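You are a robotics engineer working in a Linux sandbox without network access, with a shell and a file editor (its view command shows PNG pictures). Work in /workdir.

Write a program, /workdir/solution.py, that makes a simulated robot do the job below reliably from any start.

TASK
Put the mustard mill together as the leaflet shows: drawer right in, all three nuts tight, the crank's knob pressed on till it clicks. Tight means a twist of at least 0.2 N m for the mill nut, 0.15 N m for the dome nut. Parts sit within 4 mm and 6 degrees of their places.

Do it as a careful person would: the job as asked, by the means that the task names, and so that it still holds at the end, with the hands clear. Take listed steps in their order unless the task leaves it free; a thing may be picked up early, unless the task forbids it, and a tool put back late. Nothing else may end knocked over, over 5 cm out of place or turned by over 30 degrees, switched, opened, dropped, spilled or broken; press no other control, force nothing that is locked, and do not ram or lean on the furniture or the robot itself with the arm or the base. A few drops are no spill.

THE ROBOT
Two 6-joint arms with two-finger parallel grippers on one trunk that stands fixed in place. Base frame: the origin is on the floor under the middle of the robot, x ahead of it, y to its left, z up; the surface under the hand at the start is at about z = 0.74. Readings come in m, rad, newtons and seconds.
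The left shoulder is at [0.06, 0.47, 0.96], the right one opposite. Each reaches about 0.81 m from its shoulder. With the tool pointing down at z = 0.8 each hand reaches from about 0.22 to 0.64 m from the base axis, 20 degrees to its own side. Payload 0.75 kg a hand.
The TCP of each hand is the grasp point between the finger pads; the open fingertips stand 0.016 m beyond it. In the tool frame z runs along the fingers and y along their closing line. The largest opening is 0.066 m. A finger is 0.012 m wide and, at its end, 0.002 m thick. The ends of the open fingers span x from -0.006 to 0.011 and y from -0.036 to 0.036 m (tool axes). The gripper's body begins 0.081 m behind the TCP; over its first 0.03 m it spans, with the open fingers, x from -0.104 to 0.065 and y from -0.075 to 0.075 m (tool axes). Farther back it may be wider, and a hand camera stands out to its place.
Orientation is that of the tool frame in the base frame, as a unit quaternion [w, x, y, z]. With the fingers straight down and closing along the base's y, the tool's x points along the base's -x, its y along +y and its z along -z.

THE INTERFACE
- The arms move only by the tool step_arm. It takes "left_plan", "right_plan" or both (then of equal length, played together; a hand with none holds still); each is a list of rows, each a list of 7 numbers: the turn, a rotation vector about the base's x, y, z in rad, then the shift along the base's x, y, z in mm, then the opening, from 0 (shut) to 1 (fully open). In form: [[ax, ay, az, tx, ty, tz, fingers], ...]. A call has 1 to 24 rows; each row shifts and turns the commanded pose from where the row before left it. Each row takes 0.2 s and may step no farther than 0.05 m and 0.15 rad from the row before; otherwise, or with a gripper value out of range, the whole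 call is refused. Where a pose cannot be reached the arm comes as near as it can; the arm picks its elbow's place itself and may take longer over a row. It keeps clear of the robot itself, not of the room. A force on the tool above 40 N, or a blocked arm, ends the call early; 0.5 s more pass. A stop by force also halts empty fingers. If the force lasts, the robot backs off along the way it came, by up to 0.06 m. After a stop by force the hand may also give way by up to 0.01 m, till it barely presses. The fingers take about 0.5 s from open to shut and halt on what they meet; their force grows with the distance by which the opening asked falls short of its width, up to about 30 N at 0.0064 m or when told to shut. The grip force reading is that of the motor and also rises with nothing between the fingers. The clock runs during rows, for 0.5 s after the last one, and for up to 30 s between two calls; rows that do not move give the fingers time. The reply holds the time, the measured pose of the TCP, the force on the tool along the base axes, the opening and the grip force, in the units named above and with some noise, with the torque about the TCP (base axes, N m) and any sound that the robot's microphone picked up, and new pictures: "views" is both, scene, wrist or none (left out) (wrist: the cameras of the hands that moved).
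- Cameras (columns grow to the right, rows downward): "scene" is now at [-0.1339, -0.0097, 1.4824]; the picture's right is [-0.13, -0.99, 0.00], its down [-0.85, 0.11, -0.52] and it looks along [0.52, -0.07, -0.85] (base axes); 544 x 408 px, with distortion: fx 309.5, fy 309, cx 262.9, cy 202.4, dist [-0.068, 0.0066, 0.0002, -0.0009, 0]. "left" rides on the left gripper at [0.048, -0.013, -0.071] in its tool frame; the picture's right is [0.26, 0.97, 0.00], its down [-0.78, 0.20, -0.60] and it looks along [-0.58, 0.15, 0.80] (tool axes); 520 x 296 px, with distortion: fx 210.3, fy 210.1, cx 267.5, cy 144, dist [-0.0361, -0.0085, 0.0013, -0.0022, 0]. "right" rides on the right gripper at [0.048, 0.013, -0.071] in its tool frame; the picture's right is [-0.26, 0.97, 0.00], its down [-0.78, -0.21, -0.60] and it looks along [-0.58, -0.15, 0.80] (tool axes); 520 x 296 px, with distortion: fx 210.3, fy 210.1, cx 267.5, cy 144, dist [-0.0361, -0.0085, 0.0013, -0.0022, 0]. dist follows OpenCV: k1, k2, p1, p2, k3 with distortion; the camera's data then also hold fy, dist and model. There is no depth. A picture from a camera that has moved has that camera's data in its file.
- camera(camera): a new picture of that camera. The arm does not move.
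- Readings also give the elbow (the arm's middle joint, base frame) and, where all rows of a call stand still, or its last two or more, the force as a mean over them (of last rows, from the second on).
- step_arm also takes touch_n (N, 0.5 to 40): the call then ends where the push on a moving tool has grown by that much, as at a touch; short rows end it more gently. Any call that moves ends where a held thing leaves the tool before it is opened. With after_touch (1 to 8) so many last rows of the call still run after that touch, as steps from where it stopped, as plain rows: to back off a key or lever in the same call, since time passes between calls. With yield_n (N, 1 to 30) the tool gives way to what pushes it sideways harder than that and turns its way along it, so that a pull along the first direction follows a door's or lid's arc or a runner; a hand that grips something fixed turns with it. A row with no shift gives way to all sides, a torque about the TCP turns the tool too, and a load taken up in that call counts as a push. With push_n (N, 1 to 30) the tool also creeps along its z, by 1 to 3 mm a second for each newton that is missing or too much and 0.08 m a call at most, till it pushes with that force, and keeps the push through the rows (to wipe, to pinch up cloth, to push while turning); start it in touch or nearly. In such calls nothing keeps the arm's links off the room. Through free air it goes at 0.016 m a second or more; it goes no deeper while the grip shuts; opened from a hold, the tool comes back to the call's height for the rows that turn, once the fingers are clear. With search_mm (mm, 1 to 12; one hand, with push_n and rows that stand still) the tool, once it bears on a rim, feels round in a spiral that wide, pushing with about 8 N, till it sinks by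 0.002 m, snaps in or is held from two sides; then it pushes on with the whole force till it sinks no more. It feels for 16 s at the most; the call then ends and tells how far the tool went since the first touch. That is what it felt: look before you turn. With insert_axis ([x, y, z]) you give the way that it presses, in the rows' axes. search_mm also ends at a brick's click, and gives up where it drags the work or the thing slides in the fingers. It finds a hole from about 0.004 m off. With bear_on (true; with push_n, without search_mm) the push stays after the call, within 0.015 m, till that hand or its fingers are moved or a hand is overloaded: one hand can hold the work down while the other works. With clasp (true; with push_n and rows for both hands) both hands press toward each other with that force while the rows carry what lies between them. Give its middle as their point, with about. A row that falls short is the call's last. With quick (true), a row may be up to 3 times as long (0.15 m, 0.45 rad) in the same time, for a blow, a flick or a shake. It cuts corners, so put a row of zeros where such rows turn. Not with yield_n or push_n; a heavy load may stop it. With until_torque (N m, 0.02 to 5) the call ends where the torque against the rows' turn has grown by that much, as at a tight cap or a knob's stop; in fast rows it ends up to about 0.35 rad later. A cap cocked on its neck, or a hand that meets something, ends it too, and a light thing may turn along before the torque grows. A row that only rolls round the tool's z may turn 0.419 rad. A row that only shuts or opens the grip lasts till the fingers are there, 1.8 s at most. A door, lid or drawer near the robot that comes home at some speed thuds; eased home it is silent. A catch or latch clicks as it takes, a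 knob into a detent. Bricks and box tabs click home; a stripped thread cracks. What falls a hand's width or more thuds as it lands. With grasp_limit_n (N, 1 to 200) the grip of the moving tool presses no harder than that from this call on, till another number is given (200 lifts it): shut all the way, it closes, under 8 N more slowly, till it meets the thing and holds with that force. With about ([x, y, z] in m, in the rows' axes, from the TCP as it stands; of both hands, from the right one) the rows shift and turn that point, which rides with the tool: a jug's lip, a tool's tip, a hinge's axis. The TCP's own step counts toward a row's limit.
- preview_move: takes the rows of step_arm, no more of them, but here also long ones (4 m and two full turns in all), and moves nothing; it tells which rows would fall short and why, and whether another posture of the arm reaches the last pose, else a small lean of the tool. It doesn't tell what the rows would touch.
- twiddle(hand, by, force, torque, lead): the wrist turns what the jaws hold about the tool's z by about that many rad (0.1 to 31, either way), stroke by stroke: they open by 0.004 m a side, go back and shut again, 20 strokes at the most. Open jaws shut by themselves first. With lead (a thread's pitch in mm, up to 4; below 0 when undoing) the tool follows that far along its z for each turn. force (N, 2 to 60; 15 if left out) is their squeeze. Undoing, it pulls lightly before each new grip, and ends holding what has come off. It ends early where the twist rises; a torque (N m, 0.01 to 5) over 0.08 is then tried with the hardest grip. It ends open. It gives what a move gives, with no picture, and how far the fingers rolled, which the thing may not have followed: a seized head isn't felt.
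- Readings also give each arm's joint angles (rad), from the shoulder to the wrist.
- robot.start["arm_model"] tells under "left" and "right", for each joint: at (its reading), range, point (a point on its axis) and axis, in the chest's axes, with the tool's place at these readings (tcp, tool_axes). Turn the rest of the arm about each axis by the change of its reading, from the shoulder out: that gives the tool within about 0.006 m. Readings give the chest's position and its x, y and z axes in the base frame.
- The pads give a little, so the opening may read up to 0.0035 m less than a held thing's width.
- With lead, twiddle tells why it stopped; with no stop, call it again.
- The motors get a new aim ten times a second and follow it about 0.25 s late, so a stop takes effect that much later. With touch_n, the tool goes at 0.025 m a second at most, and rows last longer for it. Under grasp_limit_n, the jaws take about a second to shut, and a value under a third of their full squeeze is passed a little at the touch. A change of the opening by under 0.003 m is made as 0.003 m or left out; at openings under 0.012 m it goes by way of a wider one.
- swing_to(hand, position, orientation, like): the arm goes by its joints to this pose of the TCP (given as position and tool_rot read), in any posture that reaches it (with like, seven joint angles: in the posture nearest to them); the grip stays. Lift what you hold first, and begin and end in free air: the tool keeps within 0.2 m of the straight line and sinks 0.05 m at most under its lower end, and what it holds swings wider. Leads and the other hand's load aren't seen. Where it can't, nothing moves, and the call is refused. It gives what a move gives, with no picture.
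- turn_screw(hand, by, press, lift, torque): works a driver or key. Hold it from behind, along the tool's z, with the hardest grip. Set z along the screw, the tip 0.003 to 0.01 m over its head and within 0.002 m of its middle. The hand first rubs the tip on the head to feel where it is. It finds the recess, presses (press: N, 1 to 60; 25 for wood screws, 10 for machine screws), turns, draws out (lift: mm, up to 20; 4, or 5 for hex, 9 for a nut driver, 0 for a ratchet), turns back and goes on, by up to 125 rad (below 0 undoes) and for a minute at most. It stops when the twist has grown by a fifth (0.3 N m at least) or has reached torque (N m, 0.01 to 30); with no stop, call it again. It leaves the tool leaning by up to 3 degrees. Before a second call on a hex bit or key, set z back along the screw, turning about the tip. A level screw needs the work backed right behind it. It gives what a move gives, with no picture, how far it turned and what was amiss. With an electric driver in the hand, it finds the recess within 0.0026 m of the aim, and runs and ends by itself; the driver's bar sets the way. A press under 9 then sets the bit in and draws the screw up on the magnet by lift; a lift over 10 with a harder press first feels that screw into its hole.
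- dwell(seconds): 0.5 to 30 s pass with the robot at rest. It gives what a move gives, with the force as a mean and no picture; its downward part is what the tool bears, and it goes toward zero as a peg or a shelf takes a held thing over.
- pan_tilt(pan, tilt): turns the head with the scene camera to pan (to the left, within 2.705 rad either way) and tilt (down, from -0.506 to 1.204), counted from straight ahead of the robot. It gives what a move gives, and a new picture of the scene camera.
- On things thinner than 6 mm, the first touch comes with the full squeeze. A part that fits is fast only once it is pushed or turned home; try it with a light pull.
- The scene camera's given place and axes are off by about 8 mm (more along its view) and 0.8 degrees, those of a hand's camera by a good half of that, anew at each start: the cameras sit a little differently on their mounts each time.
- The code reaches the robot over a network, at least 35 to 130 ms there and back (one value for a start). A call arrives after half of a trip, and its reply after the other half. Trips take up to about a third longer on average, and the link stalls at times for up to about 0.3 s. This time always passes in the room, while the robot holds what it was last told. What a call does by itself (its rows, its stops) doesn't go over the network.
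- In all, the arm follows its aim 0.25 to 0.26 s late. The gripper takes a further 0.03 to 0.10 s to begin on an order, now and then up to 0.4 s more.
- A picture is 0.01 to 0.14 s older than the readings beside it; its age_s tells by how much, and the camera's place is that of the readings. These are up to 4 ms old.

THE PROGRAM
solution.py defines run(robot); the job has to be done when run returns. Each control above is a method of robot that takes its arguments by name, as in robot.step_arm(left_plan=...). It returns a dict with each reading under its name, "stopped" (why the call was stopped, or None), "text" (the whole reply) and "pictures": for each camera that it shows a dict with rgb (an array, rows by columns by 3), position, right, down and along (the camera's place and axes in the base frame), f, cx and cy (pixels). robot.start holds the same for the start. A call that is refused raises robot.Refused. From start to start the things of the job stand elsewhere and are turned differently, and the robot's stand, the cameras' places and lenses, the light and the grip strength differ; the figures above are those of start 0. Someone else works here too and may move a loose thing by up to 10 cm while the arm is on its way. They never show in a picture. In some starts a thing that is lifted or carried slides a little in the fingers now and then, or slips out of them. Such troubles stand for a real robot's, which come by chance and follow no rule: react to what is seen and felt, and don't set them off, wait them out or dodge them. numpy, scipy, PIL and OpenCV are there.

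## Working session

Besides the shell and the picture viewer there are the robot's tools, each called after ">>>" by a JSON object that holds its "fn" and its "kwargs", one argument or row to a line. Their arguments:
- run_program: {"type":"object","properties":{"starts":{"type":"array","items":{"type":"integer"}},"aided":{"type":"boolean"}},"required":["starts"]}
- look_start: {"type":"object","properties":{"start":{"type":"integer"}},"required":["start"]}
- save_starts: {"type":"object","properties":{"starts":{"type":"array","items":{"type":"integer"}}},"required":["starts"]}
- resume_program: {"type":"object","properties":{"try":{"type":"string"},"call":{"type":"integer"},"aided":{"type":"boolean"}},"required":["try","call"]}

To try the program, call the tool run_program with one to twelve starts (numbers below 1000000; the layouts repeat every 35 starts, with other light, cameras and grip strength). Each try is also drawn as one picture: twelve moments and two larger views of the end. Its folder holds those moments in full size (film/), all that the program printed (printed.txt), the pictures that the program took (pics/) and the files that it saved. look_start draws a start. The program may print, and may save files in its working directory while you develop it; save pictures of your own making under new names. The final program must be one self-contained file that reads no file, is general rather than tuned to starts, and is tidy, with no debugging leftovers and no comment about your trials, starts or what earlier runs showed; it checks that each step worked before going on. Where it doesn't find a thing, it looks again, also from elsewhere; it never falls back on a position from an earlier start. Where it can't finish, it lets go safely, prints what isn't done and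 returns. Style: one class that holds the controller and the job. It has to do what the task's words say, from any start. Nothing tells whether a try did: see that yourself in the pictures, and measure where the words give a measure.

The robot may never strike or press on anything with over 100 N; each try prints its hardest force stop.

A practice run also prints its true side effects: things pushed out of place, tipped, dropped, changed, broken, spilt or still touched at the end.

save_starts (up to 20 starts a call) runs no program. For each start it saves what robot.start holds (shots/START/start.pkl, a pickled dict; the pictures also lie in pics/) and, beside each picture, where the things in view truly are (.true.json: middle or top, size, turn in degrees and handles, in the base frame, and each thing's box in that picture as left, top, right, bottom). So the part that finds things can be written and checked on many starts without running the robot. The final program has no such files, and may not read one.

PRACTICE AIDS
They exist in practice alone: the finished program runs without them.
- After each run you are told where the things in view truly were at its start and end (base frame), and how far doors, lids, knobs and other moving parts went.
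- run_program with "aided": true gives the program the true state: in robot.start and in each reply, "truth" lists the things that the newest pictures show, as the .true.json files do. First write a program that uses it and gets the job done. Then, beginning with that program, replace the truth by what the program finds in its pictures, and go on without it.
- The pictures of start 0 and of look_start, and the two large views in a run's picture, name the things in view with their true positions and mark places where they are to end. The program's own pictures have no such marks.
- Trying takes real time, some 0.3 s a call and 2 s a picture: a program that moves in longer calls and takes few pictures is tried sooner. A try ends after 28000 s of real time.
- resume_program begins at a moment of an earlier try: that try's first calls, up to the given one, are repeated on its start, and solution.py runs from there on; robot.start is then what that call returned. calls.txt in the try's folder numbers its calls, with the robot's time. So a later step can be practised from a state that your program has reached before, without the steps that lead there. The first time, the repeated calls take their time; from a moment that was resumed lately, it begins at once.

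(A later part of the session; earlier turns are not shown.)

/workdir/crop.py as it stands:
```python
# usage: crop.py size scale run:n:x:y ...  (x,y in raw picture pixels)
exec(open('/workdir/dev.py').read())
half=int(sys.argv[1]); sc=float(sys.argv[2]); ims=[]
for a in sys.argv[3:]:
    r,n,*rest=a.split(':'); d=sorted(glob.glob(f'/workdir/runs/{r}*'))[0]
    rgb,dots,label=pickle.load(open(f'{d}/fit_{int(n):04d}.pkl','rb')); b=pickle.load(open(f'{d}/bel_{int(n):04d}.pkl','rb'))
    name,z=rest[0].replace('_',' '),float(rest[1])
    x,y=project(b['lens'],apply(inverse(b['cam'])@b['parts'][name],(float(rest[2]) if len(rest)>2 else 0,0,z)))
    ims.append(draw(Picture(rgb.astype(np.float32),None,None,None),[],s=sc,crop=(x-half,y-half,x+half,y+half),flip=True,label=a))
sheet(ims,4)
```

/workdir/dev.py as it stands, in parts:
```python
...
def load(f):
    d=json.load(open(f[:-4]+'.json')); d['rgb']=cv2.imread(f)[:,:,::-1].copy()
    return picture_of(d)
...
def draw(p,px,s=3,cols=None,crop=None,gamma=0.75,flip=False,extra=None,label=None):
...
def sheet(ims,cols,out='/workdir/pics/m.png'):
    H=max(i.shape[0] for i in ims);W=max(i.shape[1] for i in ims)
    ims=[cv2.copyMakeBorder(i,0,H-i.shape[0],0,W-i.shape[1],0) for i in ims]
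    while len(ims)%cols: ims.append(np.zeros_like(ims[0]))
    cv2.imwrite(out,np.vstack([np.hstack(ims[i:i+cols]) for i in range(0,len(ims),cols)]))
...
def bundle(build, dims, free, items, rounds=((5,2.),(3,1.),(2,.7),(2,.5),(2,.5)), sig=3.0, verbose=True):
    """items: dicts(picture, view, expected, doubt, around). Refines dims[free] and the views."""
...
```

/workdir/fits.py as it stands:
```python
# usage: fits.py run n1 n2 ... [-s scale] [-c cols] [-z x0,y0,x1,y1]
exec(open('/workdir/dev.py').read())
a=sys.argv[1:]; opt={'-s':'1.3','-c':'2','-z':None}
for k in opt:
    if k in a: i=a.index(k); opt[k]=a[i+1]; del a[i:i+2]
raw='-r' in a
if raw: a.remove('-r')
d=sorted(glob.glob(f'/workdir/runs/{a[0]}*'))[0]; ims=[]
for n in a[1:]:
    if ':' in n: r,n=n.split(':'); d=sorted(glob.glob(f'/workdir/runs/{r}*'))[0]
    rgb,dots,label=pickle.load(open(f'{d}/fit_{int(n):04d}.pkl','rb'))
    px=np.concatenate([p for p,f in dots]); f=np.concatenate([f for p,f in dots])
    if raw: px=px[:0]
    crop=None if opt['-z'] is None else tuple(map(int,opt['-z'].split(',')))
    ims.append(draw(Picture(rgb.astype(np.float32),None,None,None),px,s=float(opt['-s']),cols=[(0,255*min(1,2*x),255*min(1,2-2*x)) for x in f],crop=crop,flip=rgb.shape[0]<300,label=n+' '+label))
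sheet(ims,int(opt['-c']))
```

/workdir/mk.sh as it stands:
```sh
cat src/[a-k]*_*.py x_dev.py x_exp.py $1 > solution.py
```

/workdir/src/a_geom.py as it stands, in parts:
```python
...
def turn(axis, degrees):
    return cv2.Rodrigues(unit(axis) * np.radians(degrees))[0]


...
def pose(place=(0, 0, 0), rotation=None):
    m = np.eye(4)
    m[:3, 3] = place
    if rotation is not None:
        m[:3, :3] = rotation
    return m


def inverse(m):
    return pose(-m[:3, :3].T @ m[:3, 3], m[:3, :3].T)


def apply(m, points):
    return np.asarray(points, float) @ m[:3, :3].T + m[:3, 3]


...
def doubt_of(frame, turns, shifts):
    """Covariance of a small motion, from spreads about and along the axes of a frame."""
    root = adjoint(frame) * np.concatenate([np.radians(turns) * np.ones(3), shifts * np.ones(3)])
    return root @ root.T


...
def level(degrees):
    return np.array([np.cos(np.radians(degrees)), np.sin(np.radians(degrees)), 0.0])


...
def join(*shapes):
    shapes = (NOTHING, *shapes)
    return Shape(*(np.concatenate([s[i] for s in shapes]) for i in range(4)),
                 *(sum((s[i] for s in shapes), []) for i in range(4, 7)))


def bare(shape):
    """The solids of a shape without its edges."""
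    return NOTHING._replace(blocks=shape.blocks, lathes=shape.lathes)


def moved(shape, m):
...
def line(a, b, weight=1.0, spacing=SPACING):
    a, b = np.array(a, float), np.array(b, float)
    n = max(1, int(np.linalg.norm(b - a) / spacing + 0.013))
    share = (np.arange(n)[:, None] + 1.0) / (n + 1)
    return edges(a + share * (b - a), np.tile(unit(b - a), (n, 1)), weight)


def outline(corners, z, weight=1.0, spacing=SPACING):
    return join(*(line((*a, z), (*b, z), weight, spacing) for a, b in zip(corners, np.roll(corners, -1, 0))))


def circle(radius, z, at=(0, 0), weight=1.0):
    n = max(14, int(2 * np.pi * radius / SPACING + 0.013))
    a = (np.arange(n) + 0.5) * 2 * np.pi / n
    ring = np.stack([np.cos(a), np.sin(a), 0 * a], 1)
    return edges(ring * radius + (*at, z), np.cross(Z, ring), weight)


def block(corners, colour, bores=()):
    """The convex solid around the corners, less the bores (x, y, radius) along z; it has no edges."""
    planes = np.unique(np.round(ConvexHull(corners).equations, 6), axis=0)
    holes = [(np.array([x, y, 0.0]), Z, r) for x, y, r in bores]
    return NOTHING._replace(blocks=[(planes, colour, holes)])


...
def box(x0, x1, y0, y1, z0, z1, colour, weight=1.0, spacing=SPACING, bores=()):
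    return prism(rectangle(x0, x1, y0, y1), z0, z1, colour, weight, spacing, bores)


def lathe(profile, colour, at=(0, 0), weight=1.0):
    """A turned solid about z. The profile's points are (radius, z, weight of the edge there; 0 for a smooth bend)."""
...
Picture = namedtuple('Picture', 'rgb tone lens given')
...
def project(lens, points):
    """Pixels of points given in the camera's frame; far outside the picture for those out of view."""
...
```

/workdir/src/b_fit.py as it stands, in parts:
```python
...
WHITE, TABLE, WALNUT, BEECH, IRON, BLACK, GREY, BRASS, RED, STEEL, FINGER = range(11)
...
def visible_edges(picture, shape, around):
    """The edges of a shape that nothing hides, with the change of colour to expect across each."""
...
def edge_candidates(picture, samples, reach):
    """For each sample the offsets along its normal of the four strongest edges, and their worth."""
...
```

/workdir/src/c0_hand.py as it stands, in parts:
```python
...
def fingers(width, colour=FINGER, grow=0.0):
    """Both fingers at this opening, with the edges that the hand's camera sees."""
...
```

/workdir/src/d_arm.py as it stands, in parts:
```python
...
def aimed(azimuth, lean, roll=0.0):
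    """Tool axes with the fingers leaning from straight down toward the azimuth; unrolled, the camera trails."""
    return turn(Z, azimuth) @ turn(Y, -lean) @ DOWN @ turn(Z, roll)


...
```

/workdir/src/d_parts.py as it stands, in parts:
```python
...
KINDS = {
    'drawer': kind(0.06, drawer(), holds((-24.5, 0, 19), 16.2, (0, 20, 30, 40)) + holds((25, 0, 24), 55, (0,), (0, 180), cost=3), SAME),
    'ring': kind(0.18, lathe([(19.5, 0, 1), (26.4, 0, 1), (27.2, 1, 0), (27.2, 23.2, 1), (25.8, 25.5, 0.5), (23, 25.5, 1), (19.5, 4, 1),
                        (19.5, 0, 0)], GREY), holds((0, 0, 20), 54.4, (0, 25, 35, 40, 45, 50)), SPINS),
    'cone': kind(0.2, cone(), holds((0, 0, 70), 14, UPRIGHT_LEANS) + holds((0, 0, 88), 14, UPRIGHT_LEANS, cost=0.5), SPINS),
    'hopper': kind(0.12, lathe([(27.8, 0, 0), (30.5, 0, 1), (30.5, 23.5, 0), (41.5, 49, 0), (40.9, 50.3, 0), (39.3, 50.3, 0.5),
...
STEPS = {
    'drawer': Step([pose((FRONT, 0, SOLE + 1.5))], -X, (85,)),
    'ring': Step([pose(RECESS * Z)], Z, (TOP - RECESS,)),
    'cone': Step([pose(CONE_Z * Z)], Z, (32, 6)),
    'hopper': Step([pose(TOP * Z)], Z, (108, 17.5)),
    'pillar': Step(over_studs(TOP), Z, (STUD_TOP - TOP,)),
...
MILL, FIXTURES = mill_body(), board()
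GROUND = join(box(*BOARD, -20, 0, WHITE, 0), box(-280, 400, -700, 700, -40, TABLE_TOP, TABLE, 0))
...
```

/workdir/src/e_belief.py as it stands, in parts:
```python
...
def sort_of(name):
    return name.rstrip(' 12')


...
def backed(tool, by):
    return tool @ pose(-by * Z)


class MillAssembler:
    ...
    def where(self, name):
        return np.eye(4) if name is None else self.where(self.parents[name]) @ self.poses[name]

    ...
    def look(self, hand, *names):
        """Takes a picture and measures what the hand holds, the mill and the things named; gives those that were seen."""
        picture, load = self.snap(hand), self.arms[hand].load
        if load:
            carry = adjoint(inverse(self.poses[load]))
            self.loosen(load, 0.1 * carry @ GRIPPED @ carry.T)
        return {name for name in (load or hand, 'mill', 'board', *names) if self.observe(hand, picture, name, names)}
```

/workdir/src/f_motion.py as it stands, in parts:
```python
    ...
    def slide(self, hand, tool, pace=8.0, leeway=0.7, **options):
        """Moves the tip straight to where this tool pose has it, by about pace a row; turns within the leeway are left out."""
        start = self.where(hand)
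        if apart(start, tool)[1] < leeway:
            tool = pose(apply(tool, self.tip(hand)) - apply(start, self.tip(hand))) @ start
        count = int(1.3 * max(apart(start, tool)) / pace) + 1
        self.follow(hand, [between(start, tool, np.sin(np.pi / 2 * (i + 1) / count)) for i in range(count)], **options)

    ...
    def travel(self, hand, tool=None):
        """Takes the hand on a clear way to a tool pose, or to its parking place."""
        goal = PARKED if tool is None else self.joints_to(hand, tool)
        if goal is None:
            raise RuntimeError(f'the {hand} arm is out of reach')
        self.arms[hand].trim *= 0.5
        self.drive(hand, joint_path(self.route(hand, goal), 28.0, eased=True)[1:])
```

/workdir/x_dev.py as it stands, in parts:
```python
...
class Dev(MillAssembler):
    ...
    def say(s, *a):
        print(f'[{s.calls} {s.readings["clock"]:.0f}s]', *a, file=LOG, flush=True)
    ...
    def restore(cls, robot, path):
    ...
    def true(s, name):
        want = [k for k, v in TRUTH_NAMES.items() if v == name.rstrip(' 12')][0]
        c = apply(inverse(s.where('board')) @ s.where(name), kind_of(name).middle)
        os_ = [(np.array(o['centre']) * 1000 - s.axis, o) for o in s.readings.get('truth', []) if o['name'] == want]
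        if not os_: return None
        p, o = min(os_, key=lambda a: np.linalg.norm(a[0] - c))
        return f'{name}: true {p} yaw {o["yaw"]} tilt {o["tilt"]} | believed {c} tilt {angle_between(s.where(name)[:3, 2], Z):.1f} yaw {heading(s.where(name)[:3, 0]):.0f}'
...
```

```bash
cd /workdir && sed 's/  */ /g; s/\[ /[/g' runs/029_start8/log.txt | grep -v "look l left" | cut -c1-170 | tail -64
```

```text
[18 705s] look l crank 0.67/221 0.1mm 0.2d
[18 705s] in hand [0.1 0.2 -0.3 0.5 0.1 -0.8]
[19 706s] at [-195. 84.1 2.5] miss [-0. 2.2 -0.5] tilt 0.2 yaw 90.5 F [0.4 -1.2 2.2]
[20 707s] at [-195. 84.4 0.6] miss [0. 2.5 2.6] tilt 0.1 yaw 90.4 F [-8.8 12.6 7.4]
[23 710s] ASIDE crank: true [-195. 125. 13.] yaw 90.0 tilt 0 | believed [-194.5 123.8 13.9] tilt 1.0 yaw 90
[23 710s] PLAN crank left [0. 0. 152.] cost 4.0 pick az -91 lean 35 place az -45 lean 35 0.0s
[32 726s] at [-195.8 85.2 28.7] miss [-0.6 0.2 -1.4] tilt 0.5 yaw 89.7 F [7.8 -6.9 -9.6]
[33 726s] look l crank 0.75/158 2.0mm 0.6d; mill 0.71/134 0.2mm 0.2d
[33 726s] width 13.299999999999999 in hand [-0.5 0.3 -0.4 0.6 -0.2 -2.8]
[35 730s] look l crank 0.75/158 0.4mm 0.4d; mill 0.70/217 1.8mm 0.6d; board 0.96/12 0.7mm 0.3d
[35 730s] in hand [-0.5 0.6 -0.4 0.6 -0.3 -3. ]
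[35 730s] cone: true [1. 0. 112.] yaw 2.0 tilt 0 | believed [1. 1.1 114.4] tilt 0.3 yaw 16
[36 730s] look l crank 0.75/156 0.2mm 0.1d; mill 0.70/189 0.3mm 0.2d; board 0.96/12 0.2mm 0.1d; cone 0.77/29 0.4mm 0.1d
[37 732s] at [-1.7 1.3 177.4] miss [-1.7 1.3 -4.6] tilt 0.5 yaw 135.0 F [16.7 -17.7 -1.7]
[38 733s] at [0.7 0.4 182.4] miss [0.7 0.4 0.4] tilt 0.1 yaw 135.0 F [-13.9 16.5 -3.8]
[39 734s] at [-0.9 0.4 181.1] miss [-0.9 0.4 -0.9] tilt 0.5 yaw 135.1 F [17.7 -17.3 0. ]
[40 734s] at [0.5 -0.1 183.5] miss [0.5 -0.1 1.5] tilt 0.3 yaw 135.1 F [-14.7 15.9 -4.5]
[41 734s] look l crank 0.71/157 0.3mm 0.3d; mill 0.67/247 0.5mm 0.4d; board 0.95/13 0.3mm 0.1d; cone 0.76/29 0.4mm 0.2d
[42 734s] look l crank 0.71/157 0.1mm 0.4d; mill 0.68/275 0.3mm 0.3d; board 0.94/13 0.2mm 0.1d
[43 736s] at [0.3 0.5 180.8] miss [0.3 0.5 -1.2] tilt 0.7 yaw 135.3 F [17.2 -17.9 -0.8]
[44 736s] look l crank 0.70/157 0.0mm 0.2d; mill 0.70/281 0.6mm 0.2d; board 0.90/14 0.2mm 0.1d
[45 737s] at [-0.4 -1.3 179. ] miss [-0.4 -1.3 -0. ] tilt 0.2 yaw 135.0 F [17.3 -17.6 -0.6]
[46 738s] at [-1. -1.4 178.4] miss [-1. -1.4 1.9] tilt 0.2 yaw 134.9 F [14.7 -15.8 -1. ]
[47 739s] at [1.2 1.3 166.2] miss [1.2 1.3 -1.8] tilt 0.1 yaw 135.0 F [-0.8 -1.6 3. ]
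[48 739s] look l crank 0.73/156 0.2mm 0.2d; mill 0.64/273 1.2mm 0.4d; board 0.88/15 0.4mm 0.2d; cone 0.78/46 0.6mm 0.0d
[49 740s] at [1.6 0.3 165.2] miss [1.6 0.3 -0.3] tilt 0.3 yaw 135.2 F [-14.7 16.3 -2.2]
[50 741s] at [-0.5 0.6 165.1] miss [-0.5 0.6 -0.4] tilt 0.2 yaw 135.3 F [16.7 -16.6 -2.2]
[51 742s] at [-0.7 0.3 165.1] miss [-0.7 0.3 -0.4] tilt 0.5 yaw 135.4 F [-13. 15.5 -2. ]
[52 743s] at [-0. -0.4 165.4] miss [-0. -0.4 -0.1] tilt 0.5 yaw 135.4 F [-14. 15.8 -3.1]
[53 743s] look l crank 0.71/157 0.1mm 0.1d; mill 0.64/281 0.5mm 0.3d; board 0.91/16 0.2mm 0.1d; cone 0.70/46 0.2mm 0.2d
[53 743s] CHECKPOINT hover call 53 shots 135 cpu 6
[54 744s] at [0.3 -0.8 164.7] miss [0.3 -0.8 4.7] tilt 0.6 yaw 134.6 F [15. -16.2 -0.3]
[55 744s] look l crank 0.72/158 0.1mm 0.1d; mill 0.66/325 0.4mm 0.3d; board 0.87/16 0.3mm 0.1d
[55 744s] cone: true [1. -1. 113.] yaw 2.0 tilt 1 | believed [1.3 0.7 114.6] tilt 0.4 yaw 16 [-0.1 0.6 -0.6 0.6 -0.3 -3. ]
[56 746s] at [-0.1 -1.5 164.5] miss [-0.1 -1.5 5.5] tilt 0.7 yaw 126.6 F [-15.3 14.1 0.9]
[57 746s] look l crank 0.70/158 0.0mm 0.1d; mill 0.64/289 0.9mm 0.6d; board 0.75/15 0.5mm 0.3d
[57 746s] -8 cone: true [1. -1. 113.] yaw 3.0 tilt 1 crank: true [-21. 28. 174.] yaw 126.0 tilt 1 [-0.1 0.5 -0.7 0.6 -0.3 -3. ]
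[58 748s] at [-0.1 -1.1 164.8] miss [-0.1 -1.1 5.8] tilt 1.0 yaw 118.6 F [-17.3 13.6 -1. ]
[59 748s] look l crank 0.74/158 0.2mm 0.1d; mill 0.65/248 0.6mm 0.4d; board 0.78/16 0.6mm 0.3d
[59 748s] -16 cone: true [1. -1. 113.] yaw 3.0 tilt 1 crank: true [-17. 31. 174.] yaw 118.0 tilt 2 [-0.1 0.5 -0.7 0.7 -0.3 -3.1]
[60 750s] at [0.9 -0.2 164.6] miss [0.9 -0.2 5.6] tilt 1.0 yaw 110.6 F [-18.9 15.6 0.5]
[61 750s] look l crank 0.75/156 0.3mm 0.1d; mill 0.57/216 0.7mm 0.2d; board 0.87/15 0.4mm 0.2d
[61 750s] -24 cone: true [1. -1. 113.] yaw 3.0 tilt 1 crank: true [-11. 34. 173.] yaw 110.0 tilt 2 [-0.1 0.7 -0.7 0.8 -0.4 -3.3]
[62 752s] at [1.2 -0.2 165.2] miss [1.2 -0.2 6.2] tilt 1.0 yaw 102.8 F [-19.3 14.8 -0.1]
[63 752s] look l crank 0.79/155 0.3mm 0.4d; mill 0.58/202 1.6mm 0.3d; board 0.92/14 0.2mm 0.1d
[63 752s] -32 cone: true [1. -1. 113.] yaw 3.0 tilt 1 crank: true [-6. 36. 174.] yaw 102.0 tilt 2 [-0.1 0.3 -0.7 0.8 -0.3 -3.1]
[64 755s] at [0.7 0.5 165.6] miss [0.7 0.5 6.6] tilt 1.0 yaw 118.6 F [7. -5.6 -1. ]
[65 755s] look l crank 0.77/158 0.2mm 0.3d; mill 0.62/246 0.3mm 0.5d; board 0.86/16 0.4mm 0.2d
[65 755s] -16 cone: true [1. -1. 113.] yaw 3.0 tilt 1 crank: true [-15. 32. 174.] yaw 118.0 tilt 2 [-0.2 0.5 -0.6 0.8 -0.4 -3.2]
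[66 757s] at [0.1 0.6 165.3] miss [0.1 0.6 6.3] tilt 0.8 yaw 134.4 F [4.3 -1.3 -3.1]
[67 757s] look l crank 0.70/157 0.1mm 0.1d; mill 0.62/322 0.9mm 0.5d; board 0.89/16 0.6mm 0.2d
[67 757s] 0 cone: true [1. -1. 113.] yaw 3.0 tilt 1 crank: true [-24. 26. 174.] yaw 134.0 tilt 1 [-0.1 0.6 -0.5 0.8 -0.4 -3.2]
[68 759s] at [0.7 0.1 165. ] miss [0.7 0.1 6. ] tilt 0.5 yaw 142.5 F [-13.7 16.9 0.2]
[69 759s] look l crank 0.72/158 0.1mm 0.1d; mill 0.67/357 0.9mm 0.5d; board 0.93/16 0.5mm 0.2d
[69 759s] 8 cone: true [1. -1. 113.] yaw 4.0 tilt 1 crank: true [-27. 22. 174.] yaw 142.0 tilt 1 [-0.1 0.6 -0.5 0.8 -0.4 -3.2]
[70 761s] at [0.4 0.3 164.6] miss [0.4 0.3 5.6] tilt 0.3 yaw 150.3 F [-12.7 17.3 0.1]
[71 761s] look l crank 0.73/155 0.1mm 0.2d; mill 0.63/387 0.6mm 0.2d; board 0.97/25 1.0mm 0.3d
[71 761s] 16 cone: true [1. -1. 113.] yaw 4.0 tilt 1 crank: true [-31. 18. 174.] yaw 150.0 tilt 1 [0. 0.7 -0.6 0.8 -0.4 -3.2]
[72 763s] at [-0.6 -0.3 164.3] miss [-0.6 -0.3 5.3] tilt 0.3 yaw 158.5 F [-13.5 18. 0.1]
[73 763s] look l crank 0.74/153 0.1mm 0.1d; mill 0.66/406 0.5mm 0.3d; board 0.97/25 0.5mm 0.2d
[73 763s] 24 cone: true [1. -1. 113.] yaw 4.0 tilt 1 crank: true [-33. 13. 174.] yaw 158.0 tilt 1 [0.1 0.6 -0.5 0.8 -0.4 -3.2]
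[74 765s] at [-0.6 -1. 163.3] miss [-0.6 -1. 4.3] tilt 0.4 yaw 166.6 F [-14.3 19.4 -0.6]
[75 765s] look l crank 0.73/152 0.1mm 0.1d; mill 0.64/429 0.5mm 0.2d; board 0.96/26 0.1mm 0.1d
[75 765s] 32 cone: true [1. -1. 113.] yaw 4.0 tilt 1 crank: true [-36. 8. 173.] yaw 166.0 tilt 1 [-0. 0.5 -0.4 0.8 -0.4 -3.1]
```

```bash
cd /workdir && cat > e12.py <<'E'
def run(robot):
    s = Dev.restore(robot, '/workdir/runs/026_start8/ck_x.pkl'); s.loud = 1
    try:
        s.parents['mill nut 1'] = 'mill'; s.fitted.append('mill nut 1'); h = 'right'
        for n in s.fitted[1:-1]:
            seat = STEPS[sort_of(n)].seats[0]; p = s.poses[n].copy(); p[2, 3] = seat[2, 3] if n != 'cone' else 50.75; s.poses[n] = p
        s.slide(h, backed(s.where(h), 40)); s.arms[h].opening = 50
        for az, lean, z in ((80, 45, 172), (60, 45, 172), (40, 45, 172), (20, 45, 172), (0, 45, 172), (30, 60, 180), (50, 60, 180), (40, 32, 168)):
            T = pose((0, 0, z), aimed(az, lean)) @ pose((-8, 0, 8))
            s.travel(h, T) if az == 80 else s.slide(h, T, 6)
            s.look(h, 'cone'); s.look(h, 'cone'); s.say(s.true('cone'))
    except Exception: traceback.print_exc(file=__import__('sys').stdout, limit=-2)
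E
sh mk.sh e12.py
```

```text
(no output)
```

>>> {"fn": "resume_program", "kwargs": {
  "try": "026_start8",
  "call": 460,
  "aided": true
}}

```text
start 8: the program ran to its end; ended at 691 s after 20 calls; force stops 0; side effects: none; picture: runs/030_start8/film.png
truly, at the start (base frame, m): mill drawer middle [0.414, 0.133, 0.766], turned -90.0 degrees; grinding ring middle [0.374, -0.082, 0.761], turned 99.0 degrees; grinding cone middle [0.441, -0.307, 0.809], turned -81.0 degrees; brass hopper middle [0.594, 0.197, 0.773], turned 169.0 degrees; black pillar middle [0.597, -0.29, 0.777], turned -102.0 degrees; black pillar middle [0.617, -0.135, 0.777], turned -1.0 degrees; mill bridge middle [0.51, 0.273, 0.76], turned -90.0 degrees; red crank middle [0.411, 0.315, 0.766], turned -33.0 degrees; mill nut middle [0.486, -0.137, 0.755], turned -36.0 degrees; mill nut middle [0.498, -0.297, 0.755], turned 147.0 degrees; dome nut middle [0.378, -0.266, 0.757], turned 154.0 degrees; crank knob middle [0.47, -0.364, 0.761], turned 60.0 degrees; mill work board middle [0.49, -0.017, 0.752], turned -90.0 degrees; mill body middle [0.532, -0.017, 0.821], turned -90.0 degrees
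truly, at the end (base frame, m): mill drawer middle [0.536, -0.017, 0.778], turned -90.0 degrees; grinding ring middle [0.561, -0.017, 0.82], turned 45.0 degrees; grinding cone middle [0.561, -0.017, 0.86], turned 2.0 degrees; brass hopper middle [0.562, -0.017, 0.84], turned 106.0 degrees; black pillar middle [0.56, -0.071, 0.844], turned -90.0 degrees; black pillar middle [0.561, 0.036, 0.844], turned 72.0 degrees; mill bridge middle [0.561, -0.017, 0.878], turned -90.0 degrees; red crank middle [0.411, 0.315, 0.766], turned -33.0 degrees; mill nut middle [0.56, -0.071, 0.89], turned -34.0 degrees; mill nut middle [0.498, -0.297, 0.755], turned 147.0 degrees; dome nut middle [0.378, -0.266, 0.757], turned 154.0 degrees; crank knob middle [0.471, -0.363, 0.761], turned 60.0 degrees; mill body middle [0.532, -0.017, 0.821], turned -90.0 degrees; mill work board middle [0.49, -0.017, 0.752], turned -90.0 degrees; mustard mill leaflet middle [0.773, 0.056, 0.873], turned -86.0 degrees
Traceback (most recent call last):
  File "solution.py", line 966, in drive
    self.send(hand, aims[1:])
    ~~~~~~~~~^^^^^^^^^^^^^^^^
  File "solution.py", line 948, in send
    raise RuntimeError(f"the {hand} arm {reply['stopped'] or 'fell short'}")
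RuntimeError: the right arm fell short
```

```bash
cd /workdir && sed 's/  */ /g; s/\[ /[/g' runs/030_start8/log.txt | cut -c1-150 | tail -9; python crop.py 37 4 $(ls runs/030_start8/fit_* | sed 's/.*fit_0*//; s/.pkl//' | awk 'NR%2==0{printf "030:%s:cone:109 ",$1}')
```

```text
[13 684s] look r right 0.94/147 0.3mm 0.1d; mill 0.56/353 0.2mm 0.4d; cone 0.54/91 0.2mm 0.2d
[13 684s] cone: true [1. 0. 112.] yaw 2.0 tilt 0 | believed [-0.1 0.2 112.4] tilt 0.7 yaw 16
[15 686s] look r right 0.93/147 0.3mm 0.0d; mill 0.61/334 0.8mm 0.5d; board! 0.85/10 0.9mm 0.3d; cone 0.54/92 0.5mm 0.2d
[16 686s] look r right 0.94/147 0.3mm 0.0d; mill 0.61/334 0.2mm 0.2d; board! 0.84/10 0.8mm 0.3d; cone 0.63/93 1.1mm 0.3d
[16 686s] cone: true [1. 0. 112.] yaw 2.0 tilt 0 | believed [-0.1 0. 112.5] tilt 1.0 yaw 16
[18 689s] look r right 0.95/147 0.2mm 0.0d; mill 0.60/233 0.9mm 0.5d; cone 0.54/87 0.3mm 0.1d
[19 689s] look r right 0.95/147 0.3mm 0.0d; mill 0.61/233 0.1mm 0.3d; cone 0.56/86 0.5mm 0.1d
[19 689s] cone: true [1. 0. 112.] yaw 2.0 tilt 0 | believed [0. -0. 112.4] tilt 1.1 yaw 16
[20 691s] REPLY {'right hand out of reach, approached as far as the arm can': "row 3 (row 3: the arm can't take that pose from this posture; short by 
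```

View /workdir/pics/m.png

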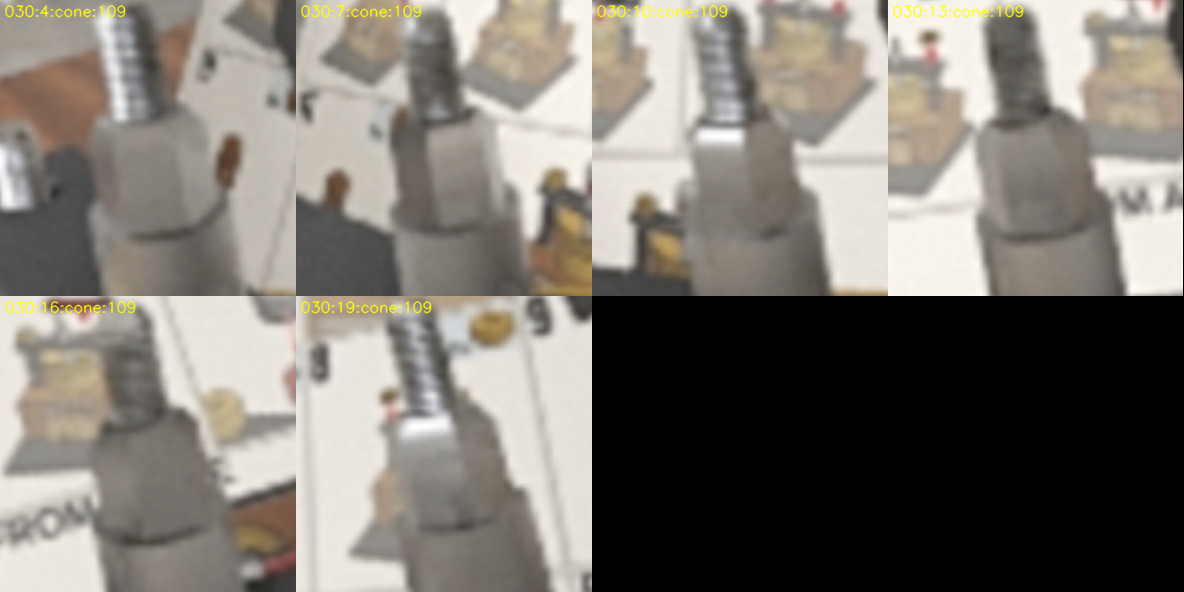

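```bash
cd /workdir && python fits.py 030 7 16 -s 1.9 -c 1 -z 60,0,520,230; sed -n 60,200p dev.py; cat t_ba.py | head -70
```

```text
                P1=edges_seen_from(moved(q,it['view']),np.zeros(3))[0]
                if len(P1)==len(P0): Jd[:,j]=((project(p.lens,P1[idx])-s.pixels)*s.normals).sum(1)/1e-4
            Jp=(pixel_motion(p.lens,s.points)*s.normals[:,:,None]).sum(1)
            pl,w=edge_candidates(p,s,reach)
            prior=np.linalg.inv(it['doubt']+doubt_of(it['expected'],1e-3,1e-3))
            data.append([s,Jd,Jp,pl,w,prior,motion_of(it['view']@inverse(it['expected'])),np.zeros(6)])
        dd=np.zeros(nd); cur=np.array([dims[k] for k in free],float)
        for _ in range(6):
            A=np.eye(nd)/sig**2; b=-(cur-d0)/sig**2; keep=[]; ms=[]
            for D in data:
                if D is None: keep.append(None); continue
                s,Jd,Jp,pl,w,prior,sf,mo=D
                mi=pl-(Jd@dd+Jp@mo)[:,None]; be=w**2*np.exp(-.5*(mi/sc)**2); be/=be.sum(1,keepdims=True)+.04
                tr=s.weights*be.sum(1)/(1.5*sc)**2; wa=(be*pl).sum(1)/np.maximum(be.sum(1),1e-9)
                Hi=np.linalg.inv(Jp.T@(Jp*tr[:,None])+prior); B=Jp.T@(Jd*tr[:,None]); g=Jp.T@(tr*wa)-prior@sf
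                A+=Jd.T@(Jd*tr[:,None])-B.T@Hi@B; b+=Jd.T@(tr*wa)-B.T@Hi@g; keep.append((Hi,B,g))
                ms.append(np.average((np.minimum(2*w,1)*np.exp(-.5*(mi/.8)**2)).max(1),weights=s.weights))
            dd=np.linalg.solve(A,b)
            for D,K in zip(data,keep):
                if D: D[7]=K[0]@(K[2]-K[1]@dd)
        for k,v in zip(free,dd): dims[k]+=v
        for it,D in zip(items,data):
            if D:
                m=D[7]; c=D[0].points.mean(0)
                it['view']=pose(m[3:]+np.cross(m[:3],c))@turned_about(c,turn_of(m[:3]))@it['view']
    if verbose:
        sd=np.sqrt(np.diag(np.linalg.inv(A)))
        print(' '.join(f'{k}={dims[k]:.2f}({s:.2f})' for k,s in zip(free,sd))); print('match',np.array(ms))
    return dims
def rough_fingers(w,grow=7):
    out=[]
    for sg in (1,-1):
        pts=[(x,sg*(w/2+y),z) for x,y,z in [(-4-grow,-grow,17+grow),(9+grow,-grow,17+grow),(-4-grow,2+grow,17+grow),(9+grow,2+grow,17+grow),(-30,-grow,-55),(32,-grow,-55),(-30,28,-55),(32,28,-55)]]
        out.append(block(pts,FINGER))
    return join(*out)
def part_views(name,maxd=200):
    out=[]
    for it in pickle.load(open('/workdir/part_items.pkl','rb')):
        p=Picture(*it['picture'])
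        for o in it['truth']:
            if o['name']!=name: continue
            c=apply(inverse(it['cam']),np.array(o['centre'])*1000); px=project(p.lens,c); d=np.linalg.norm(c)
            ar=[moved(fingers(66,grow=1),it['V'])]
            if d<maxd and c[2]>0 and in_frame(p,px,20) and cast(ar[0],np.zeros(3),c[None])[1][0]<0:
                out.append({**it,'picture':p,'o':o,'d':d,'around':ar})
    return sorted(out,key=lambda i:i['d'])
def upright(it,half,size=380,gamma=.7,pts=None,cols=None):
    c=np.array(it['o']['centre'])*1000; e=it['cam'][:3,3]; f=unit(c-e); r=unit(np.cross(f,Z)); dn=np.cross(f,r)
    g=(np.arange(size)+.5)/size*2*half-half
    P=c+g[None,:,None]*r+g[:,None,None]*dn
    px=project(it['picture'].lens,apply(inverse(it['cam']),P)).astype(np.float32)
    im=cv2.remap((255*(it['picture'].rgb[:,:,::-1]/255)**gamma).astype(np.uint8),px,None,cv2.INTER_CUBIC)
    if pts is not None:
        for i,q in enumerate(apply(it['cam'],pts)-e):
            q=q/(q@f)*np.linalg.norm(c-e); u=((np.array([q@r,q@dn])+half)/2/half*size-.5)*16
            cv2.circle(im,(int(u[0]),int(u[1])),17,tuple(map(int,cols[i])),-1,cv2.LINE_AA,4)
    cv2.putText(im,f"el{np.degrees(np.arcsin(-f[2])):.0f} d{it['d']:.0f} az{heading(f):.0f} y{it['o']['yaw']:.0f} t{it['o']['tilt']}",(4,14),0,0.45,(255,0,0),1,cv2.LINE_AA)
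    return im
exec(open('dev.py').read())
import re
src=open('dev.py').read(); src=src[src.index('def bundle'):src.index('def rough_fingers')]
src=src.replace("base=build(dims); pert=[build({**dims,k:dims[k]+1e-4}) for k in free]","B0=build(dims); PB=[build({**dims,k:dims[k]+1e-4}) for k in free]")
src=src.replace("p=it['picture']; sh=","base=compose(B0,it); pert=[compose(b,it) for b in PB]; p=it['picture']; sh=")
exec(src)
def kind_of(n): return KINDS[n.rstrip(' 12')]
def build(d):
    H=d['H']
    parts=[box(d['x0'],d['x1'],-d['bw'],d['bw'],d['b0'],d['base'],IRON,spacing=4),
      box(d['tf'],d['tb'],-d['tw'],d['tw'],d['H0'],H,WALNUT,spacing=3,bores=[(0,0,d['rr'])]),
      circle(d['rr'],H),circle(d['rr'],d['Hr'],weight=.5),circle(d['rh'],d['Hr']), box(-35,35,-35,35,d['H0'],d['Hr'],WALNUT,0)]
    for sg in (1,-1):
        parts.append(prism([(d['wf'],sg*d['wo']),(d['wf'],sg*d['wi']),(d['wf']+d['wc'],sg*d['wj']),(d['wb'],sg*d['wj']),(d['wb'],sg*d['wo'])],d['base'],d['H0'],WALNUT,.5,spacing=3))
        parts.append(lathe([(d['rs'],H,.5),(d['rs'],d['top']-1,0),(d['rs']-1,d['top'],.7),(0,d['top'],0)],STEEL,at=(0,sg*d['sy'])))
    parts.append(moved(outline(rectangle(d['l0'],d['l1'],-d['lw'],d['lw']),0),pose((d['tf']-.3,0,0),turn(Y,-90))))
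    parts.append(outline(rectangle(d['B0'],d['B1'],-380,380),0,spacing=8))
    return join(*parts),d
def compose(B,it):
    m,d=B; return join(m,it['extra'],*[moved(kind_of(n).shape,pose(Z*d[k])@T) for n,k,T in it['seated']])
D=dict(x0=-118.3,x1=62,bw=78,b0=1,base=10,H=66,tf=-50.4,tb=53,tw=70.3,H0=50,rr=28.1,Hr=58,rh=4,wf=-50,wb=50.6,wi=32,wj=29.3,wc=5,wo=68,rs=4,sy=54.5,top=146,l0=50.4,l1=64.4,lw=36,B0=-225,B1=85,
       zr=59,zc=51,zh=67,zp=67,zb=125,zd=12)
NAMES={'grinding ring':'ring','grinding cone':'cone','brass hopper':'hopper','black pillar':'pillar','mill nut':'mill nut','dome nut':'dome nut','mill bridge':'bridge','mill drawer':'drawer'}
items=[]
for run in sys.argv[1:]:
    for f in sorted(glob.glob(f'runs/{run}/bel_*.pkl')):
        b=pickle.load(open(f,'rb')); rgb=pickle.load(open(f.replace('bel_','fit_'),'rb'))[0].astype(np.float32)
        p=Picture(rgb,cv2.GaussianBlur(np.log(rgb+40.),(0,0),.6),b['lens'],None); view=inverse(b['cam'])
        extra=[];seated=[];around=[moved(GROUND,pose(-3*Z)),bare(FIXTURES),moved(bare(fingers(b['width'],grow=1)),b['tool'])]
        for n,T in b['parts'].items():
            k=kind_of(n); c=apply(T,k.middle); s=n.rstrip(' 12')
            os_=[o for o in b['truth'] if NAMES.get(o['name'])==s and np.linalg.norm(np.array(o['centre'])*1000-b['axis']-c)<6 and o['tilt']==0]
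            if n in b['held'] or not os_: around.append(moved(bare(k.shape),T)); continue
            o=os_[0]; c=np.array(o['centre'])*1000-b['axis']; R=turn(Z,o['yaw']+90)
            T=pose(c*(1,1,0),R)@pose(-k.middle*(1,1,0))
            if np.hypot(*c[:2])<70 and c[2]>25: seated.append((n,'z'+s[0],T))
            else: extra.append(moved(k.shape,pose(Z*(7 if s=='bridge' else 0))@T))
        it=dict(picture=p,view=view,expected=view,doubt=doubt_of(view@pose(Z*60),.6,2.),around=[moved(join(*around),view)],extra=join(*extra),seated=seated,f=f)
        if len(visible_edges(p,moved(build(D)[0],view),it['around']).points)>150: items.append(it)
items=items[::max(1,len(items)//70)]; print(len(items))
D=bundle(build,D,list(D),items,sig=2.5,rounds=((6,2.5),(4,1.5),(3,1.),(2,.7),(2,.5),(2,.5)))
pickle.dump([(it['f'],it['view']) for it in items],open('/tmp/views.pkl','wb'))
ims=[]
for it in items[3::len(items)//4][:4]:
    s=visible_edges(it['picture'],moved(compose(build(D),it),it['view']),it['around']); pl,w=edge_candidates(it['picture'],s,2); f=(np.minimum(2*w,1)*np.exp(-.5*(pl/.8)**2)).max(1)
    ims.append(draw(it['picture'],s.pixels,s=1.6,cols=[(0,255*min(1,2*a),255*min(1,2-2*a)) for a in f],flip=True))
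sheet(ims,2)
```

View /workdir/pics/m.png

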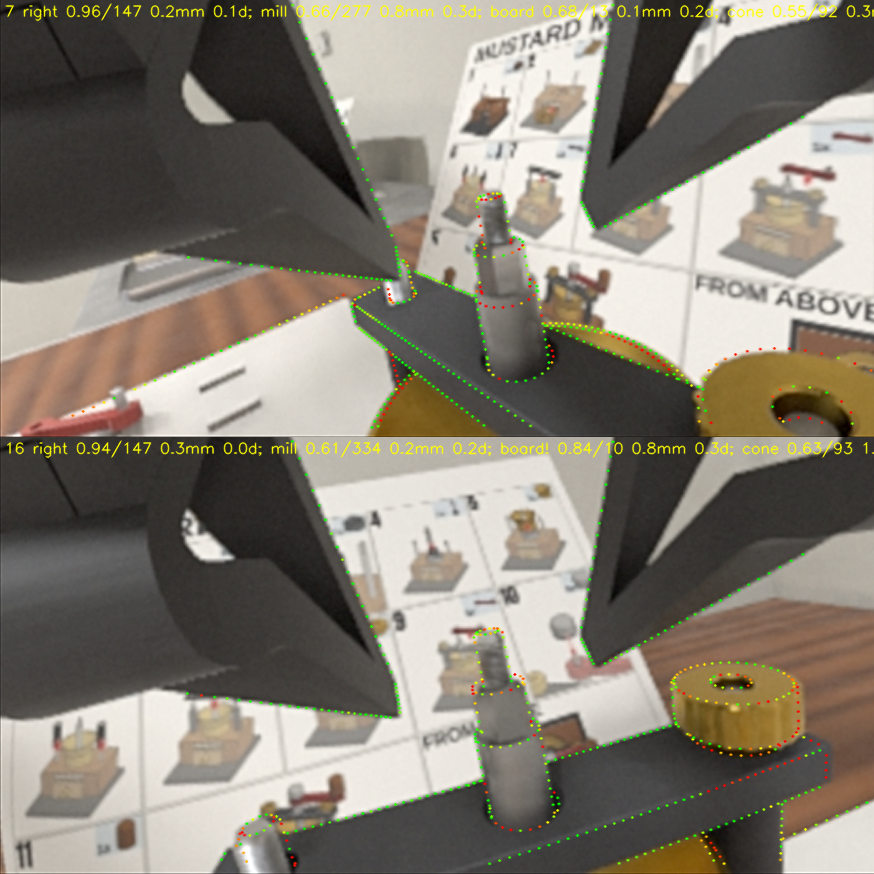

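```bash
cd /workdir && cat > t_ba2.py <<'E'
exec(open('dev.py').read())
def hexa(r,yaw): return [r*level(a+yaw)[:2] for a in range(0,360,60)]
def build(d):
    lo,mid,hi=d['sh'],d['hc'],d['ht']; A,B=hexa(d['hr'],d['yaw']*10),hexa(d['hr2'],d['yaw']*10)
    hx=join(block([(*c,z) for c in A for z in (lo,mid)]+[(*c,hi) for c in B],STEEL),outline(A,lo,1,1.2),outline(A,mid,.6,1.2),outline(B,hi,.6,1.2),
            *(line((*a,lo),(*a,mid),1,1.2) for a in A),*(line((*a,mid),(*b,hi),1,.9) for a,b in zip(A,B)))
    shaft=join(lathe([(d['sr'],100,0),(d['sr'],lo,1),(0,lo,0)],STEEL),hx,lathe([(d['tr'],hi,.7),(d['tr'],d['tt']-d['tc'],0),(d['tr']-d['tc'],d['tt'],1),(0,d['tt'],0)],STEEL))
    holes=[(0,0,d['bh']),(0,54,d['bs']),(0,-54,d['bs'])]
    br=join(box(-d['bw'],d['bw'],-d['bl'],d['bl'],d['b0'],135,IRON,bores=holes),*(circle(r,135,(x,y)) for x,y,r in holes))
    nut=lathe([(d['nf'],135.3,1),(d['nf'],d['n1'],0),(d['nr']-.6,d['n1'],0),(d['nr'],d['n1']+.7,0),(d['nr'],d['nt']-.7,0),(d['nr']-.6,d['nt'],1),(d['nh'],d['nt'],1),(d['nh'],135,0)],BRASS,at=(0,-d['sy']))
    studs=[lathe([(d['rs'],125,0),(d['rs'],d['top']-d['sc'],0),(d['rs']-d['sc'],d['top'],.7),(0,d['top'],0)],STEEL,at=(0,d['sy']))]
    pil=[lathe([(d['pr'],67,1),(d['pr'],d['b0'],0),(0,d['b0'],0)],BLACK,at=(d[f'px{i}'],sg*54+d[f'py{i}'])) for i,sg in ((0,1),(1,-1))]
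    hop=lathe([(30.5,67,1),(30.5,90.5,0),(d['or'],d['oz']-1.3,0),(d['or']-.6,d['oz'],0),(d['oi'],d['oz'],.5),(23,86,.3),(23,85,0)],BRASS,at=(d['ox'],d['oy']))
    return join(moved(shaft,pose((d['cx'],d['cy'],0))),moved(br,pose((d['bx'],d['by'],0),turn(Z,d['byaw']))),nut,*studs,*pil,hop,bare(MILL)._replace(lathes=[]))
best=[]
D=dict(sh=151,hc=160,ht=162,hr=5.8,hr2=4.5,yaw=0.2,sr=7,tr=3,tt=173.5,tc=.7,bh=7.8,bs=4.5,bw=13,bl=68,b0=125.2,nf=10,n1=138.4,nr=13,nt=149,nh=4.3,sy=54,rs=4,top=146,sc=1,pr=9,px0=.5,py0=0,px1=0,py1=0,
       oz=117.2,oi=39.3,ox=1.5,oy=0,cx=1,cy=0,bx=.7,by=0,byaw=0); D['or']=41.5
def items():
    out=[]
    for f in sorted(glob.glob('runs/030*/bel_*.pkl'))[1::2]+sorted(glob.glob('runs/029*/bel_00[345]*.pkl'))[3:11:3]+sorted(glob.glob('runs/026*/bel_01[56]*.pkl'))[-3:]:
        b=pickle.load(open(f,'rb')); rgb=pickle.load(open(f.replace('bel_','fit_'),'rb'))[0].astype(np.float32)
        p=Picture(rgb,cv2.GaussianBlur(np.log(rgb+40.),(0,0),.6),b['lens'],None); view=inverse(b['cam'])
        around=[moved(GROUND,pose(-3*Z)),moved(bare(fingers(b['width'],grow=1)),b['tool'])]+[moved(bare(KINDS[n].shape),b['parts'][n]) for n in b['held']]
        out.append(dict(picture=p,view=view,expected=view,doubt=doubt_of(view@pose(Z*140),.7,2.),around=[moved(join(*around),view)]))
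    return out
for y in (0.2,3.2):
    its=items(); E=bundle(build,{**D,'yaw':y},list(D),its,sig=1.,rounds=((5,2.),(3,1.),(2,.7),(2,.5),(2,.5))); best.append((E,its))
ims=[]
for E,its in best:
  for it in its[:5]:
    s=visible_edges(it['picture'],moved(build(E),it['view']),it['around']); pl,w=edge_candidates(it['picture'],s,2); f=(np.minimum(2*w,1)*np.exp(-.5*(pl/.8)**2)).max(1)
    x,y=project(it['picture'].lens,apply(it['view'],(0,0,160)))
    ims.append(draw(it['picture'],s.pixels,s=3.6,cols=[(0,255*min(1,2*a),255*min(1,2-2*a)) for a in f],flip=True,crop=(x-30,y-45,x+30,y+45)))
sheet(ims,5)
E
python t_ba2.py
```

```text
sh=153.33(0.05) hc=161.31(0.10) ht=163.43(0.07) hr=5.79(0.03) hr2=4.19(0.07) yaw=3.23(0.03) sr=6.97(0.02) tr=2.57(0.04) tt=174.53(0.07) tc=1.20(0.08) bh=8.40(0.04) bs=5.01(0.07) bw=12.70(0.03) bl=68.37(0.10) b0=125.11(0.04) nf=6.44(0.10) n1=139.17(0.05) nr=13.35(0.03) nt=149.25(0.04) nh=4.00(0.04) sy=54.48(0.08) rs=4.02(0.04) top=146.61(0.09) sc=1.20(0.07) pr=8.52(0.05) px0=-0.02(0.29) py0=-0.02(0.58) px1=-0.11(0.09) py1=0.41(0.15) oz=116.83(0.08) oi=41.01(0.08) ox=1.97(0.08) oy=0.17(0.09) cx=0.43(0.06) cy=0.73(0.05) bx=0.76(0.05) by=-0.29(0.04) byaw=0.16(0.05) or=41.40(0.07)
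match [0.76 0.75 0.69 0.71 0.76 0.7  0.76 0.74 0.74 0.71 0.78 0.7 ]
sh=153.28(0.05) hc=161.12(0.11) ht=163.18(0.06) hr=5.76(0.03) hr2=4.33(0.07) yaw=3.23(0.04) sr=6.93(0.02) tr=2.55(0.03) tt=174.38(0.07) tc=1.06(0.10) bh=8.38(0.04) bs=5.17(0.07) bw=12.64(0.03) bl=68.18(0.10) b0=125.08(0.04) nf=6.47(0.10) n1=139.12(0.05) nr=13.30(0.03) nt=149.23(0.04) nh=4.02(0.04) sy=54.37(0.08) rs=4.03(0.04) top=146.43(0.09) sc=1.15(0.07) pr=8.55(0.05) px0=0.28(0.30) py0=0.14(0.59) px1=-0.17(0.09) py1=0.72(0.16) oz=118.09(0.07) oi=40.10(0.07) ox=1.92(0.08) oy=-0.12(0.09) cx=0.34(0.06) cy=0.60(0.05) bx=0.80(0.05) by=-0.31(0.05) byaw=0.07(0.05) or=40.68(0.07)
match [0.77 0.75 0.69 0.75 0.78 0.71 0.75 0.73 0.72 0.73 0.64 0.72]
```

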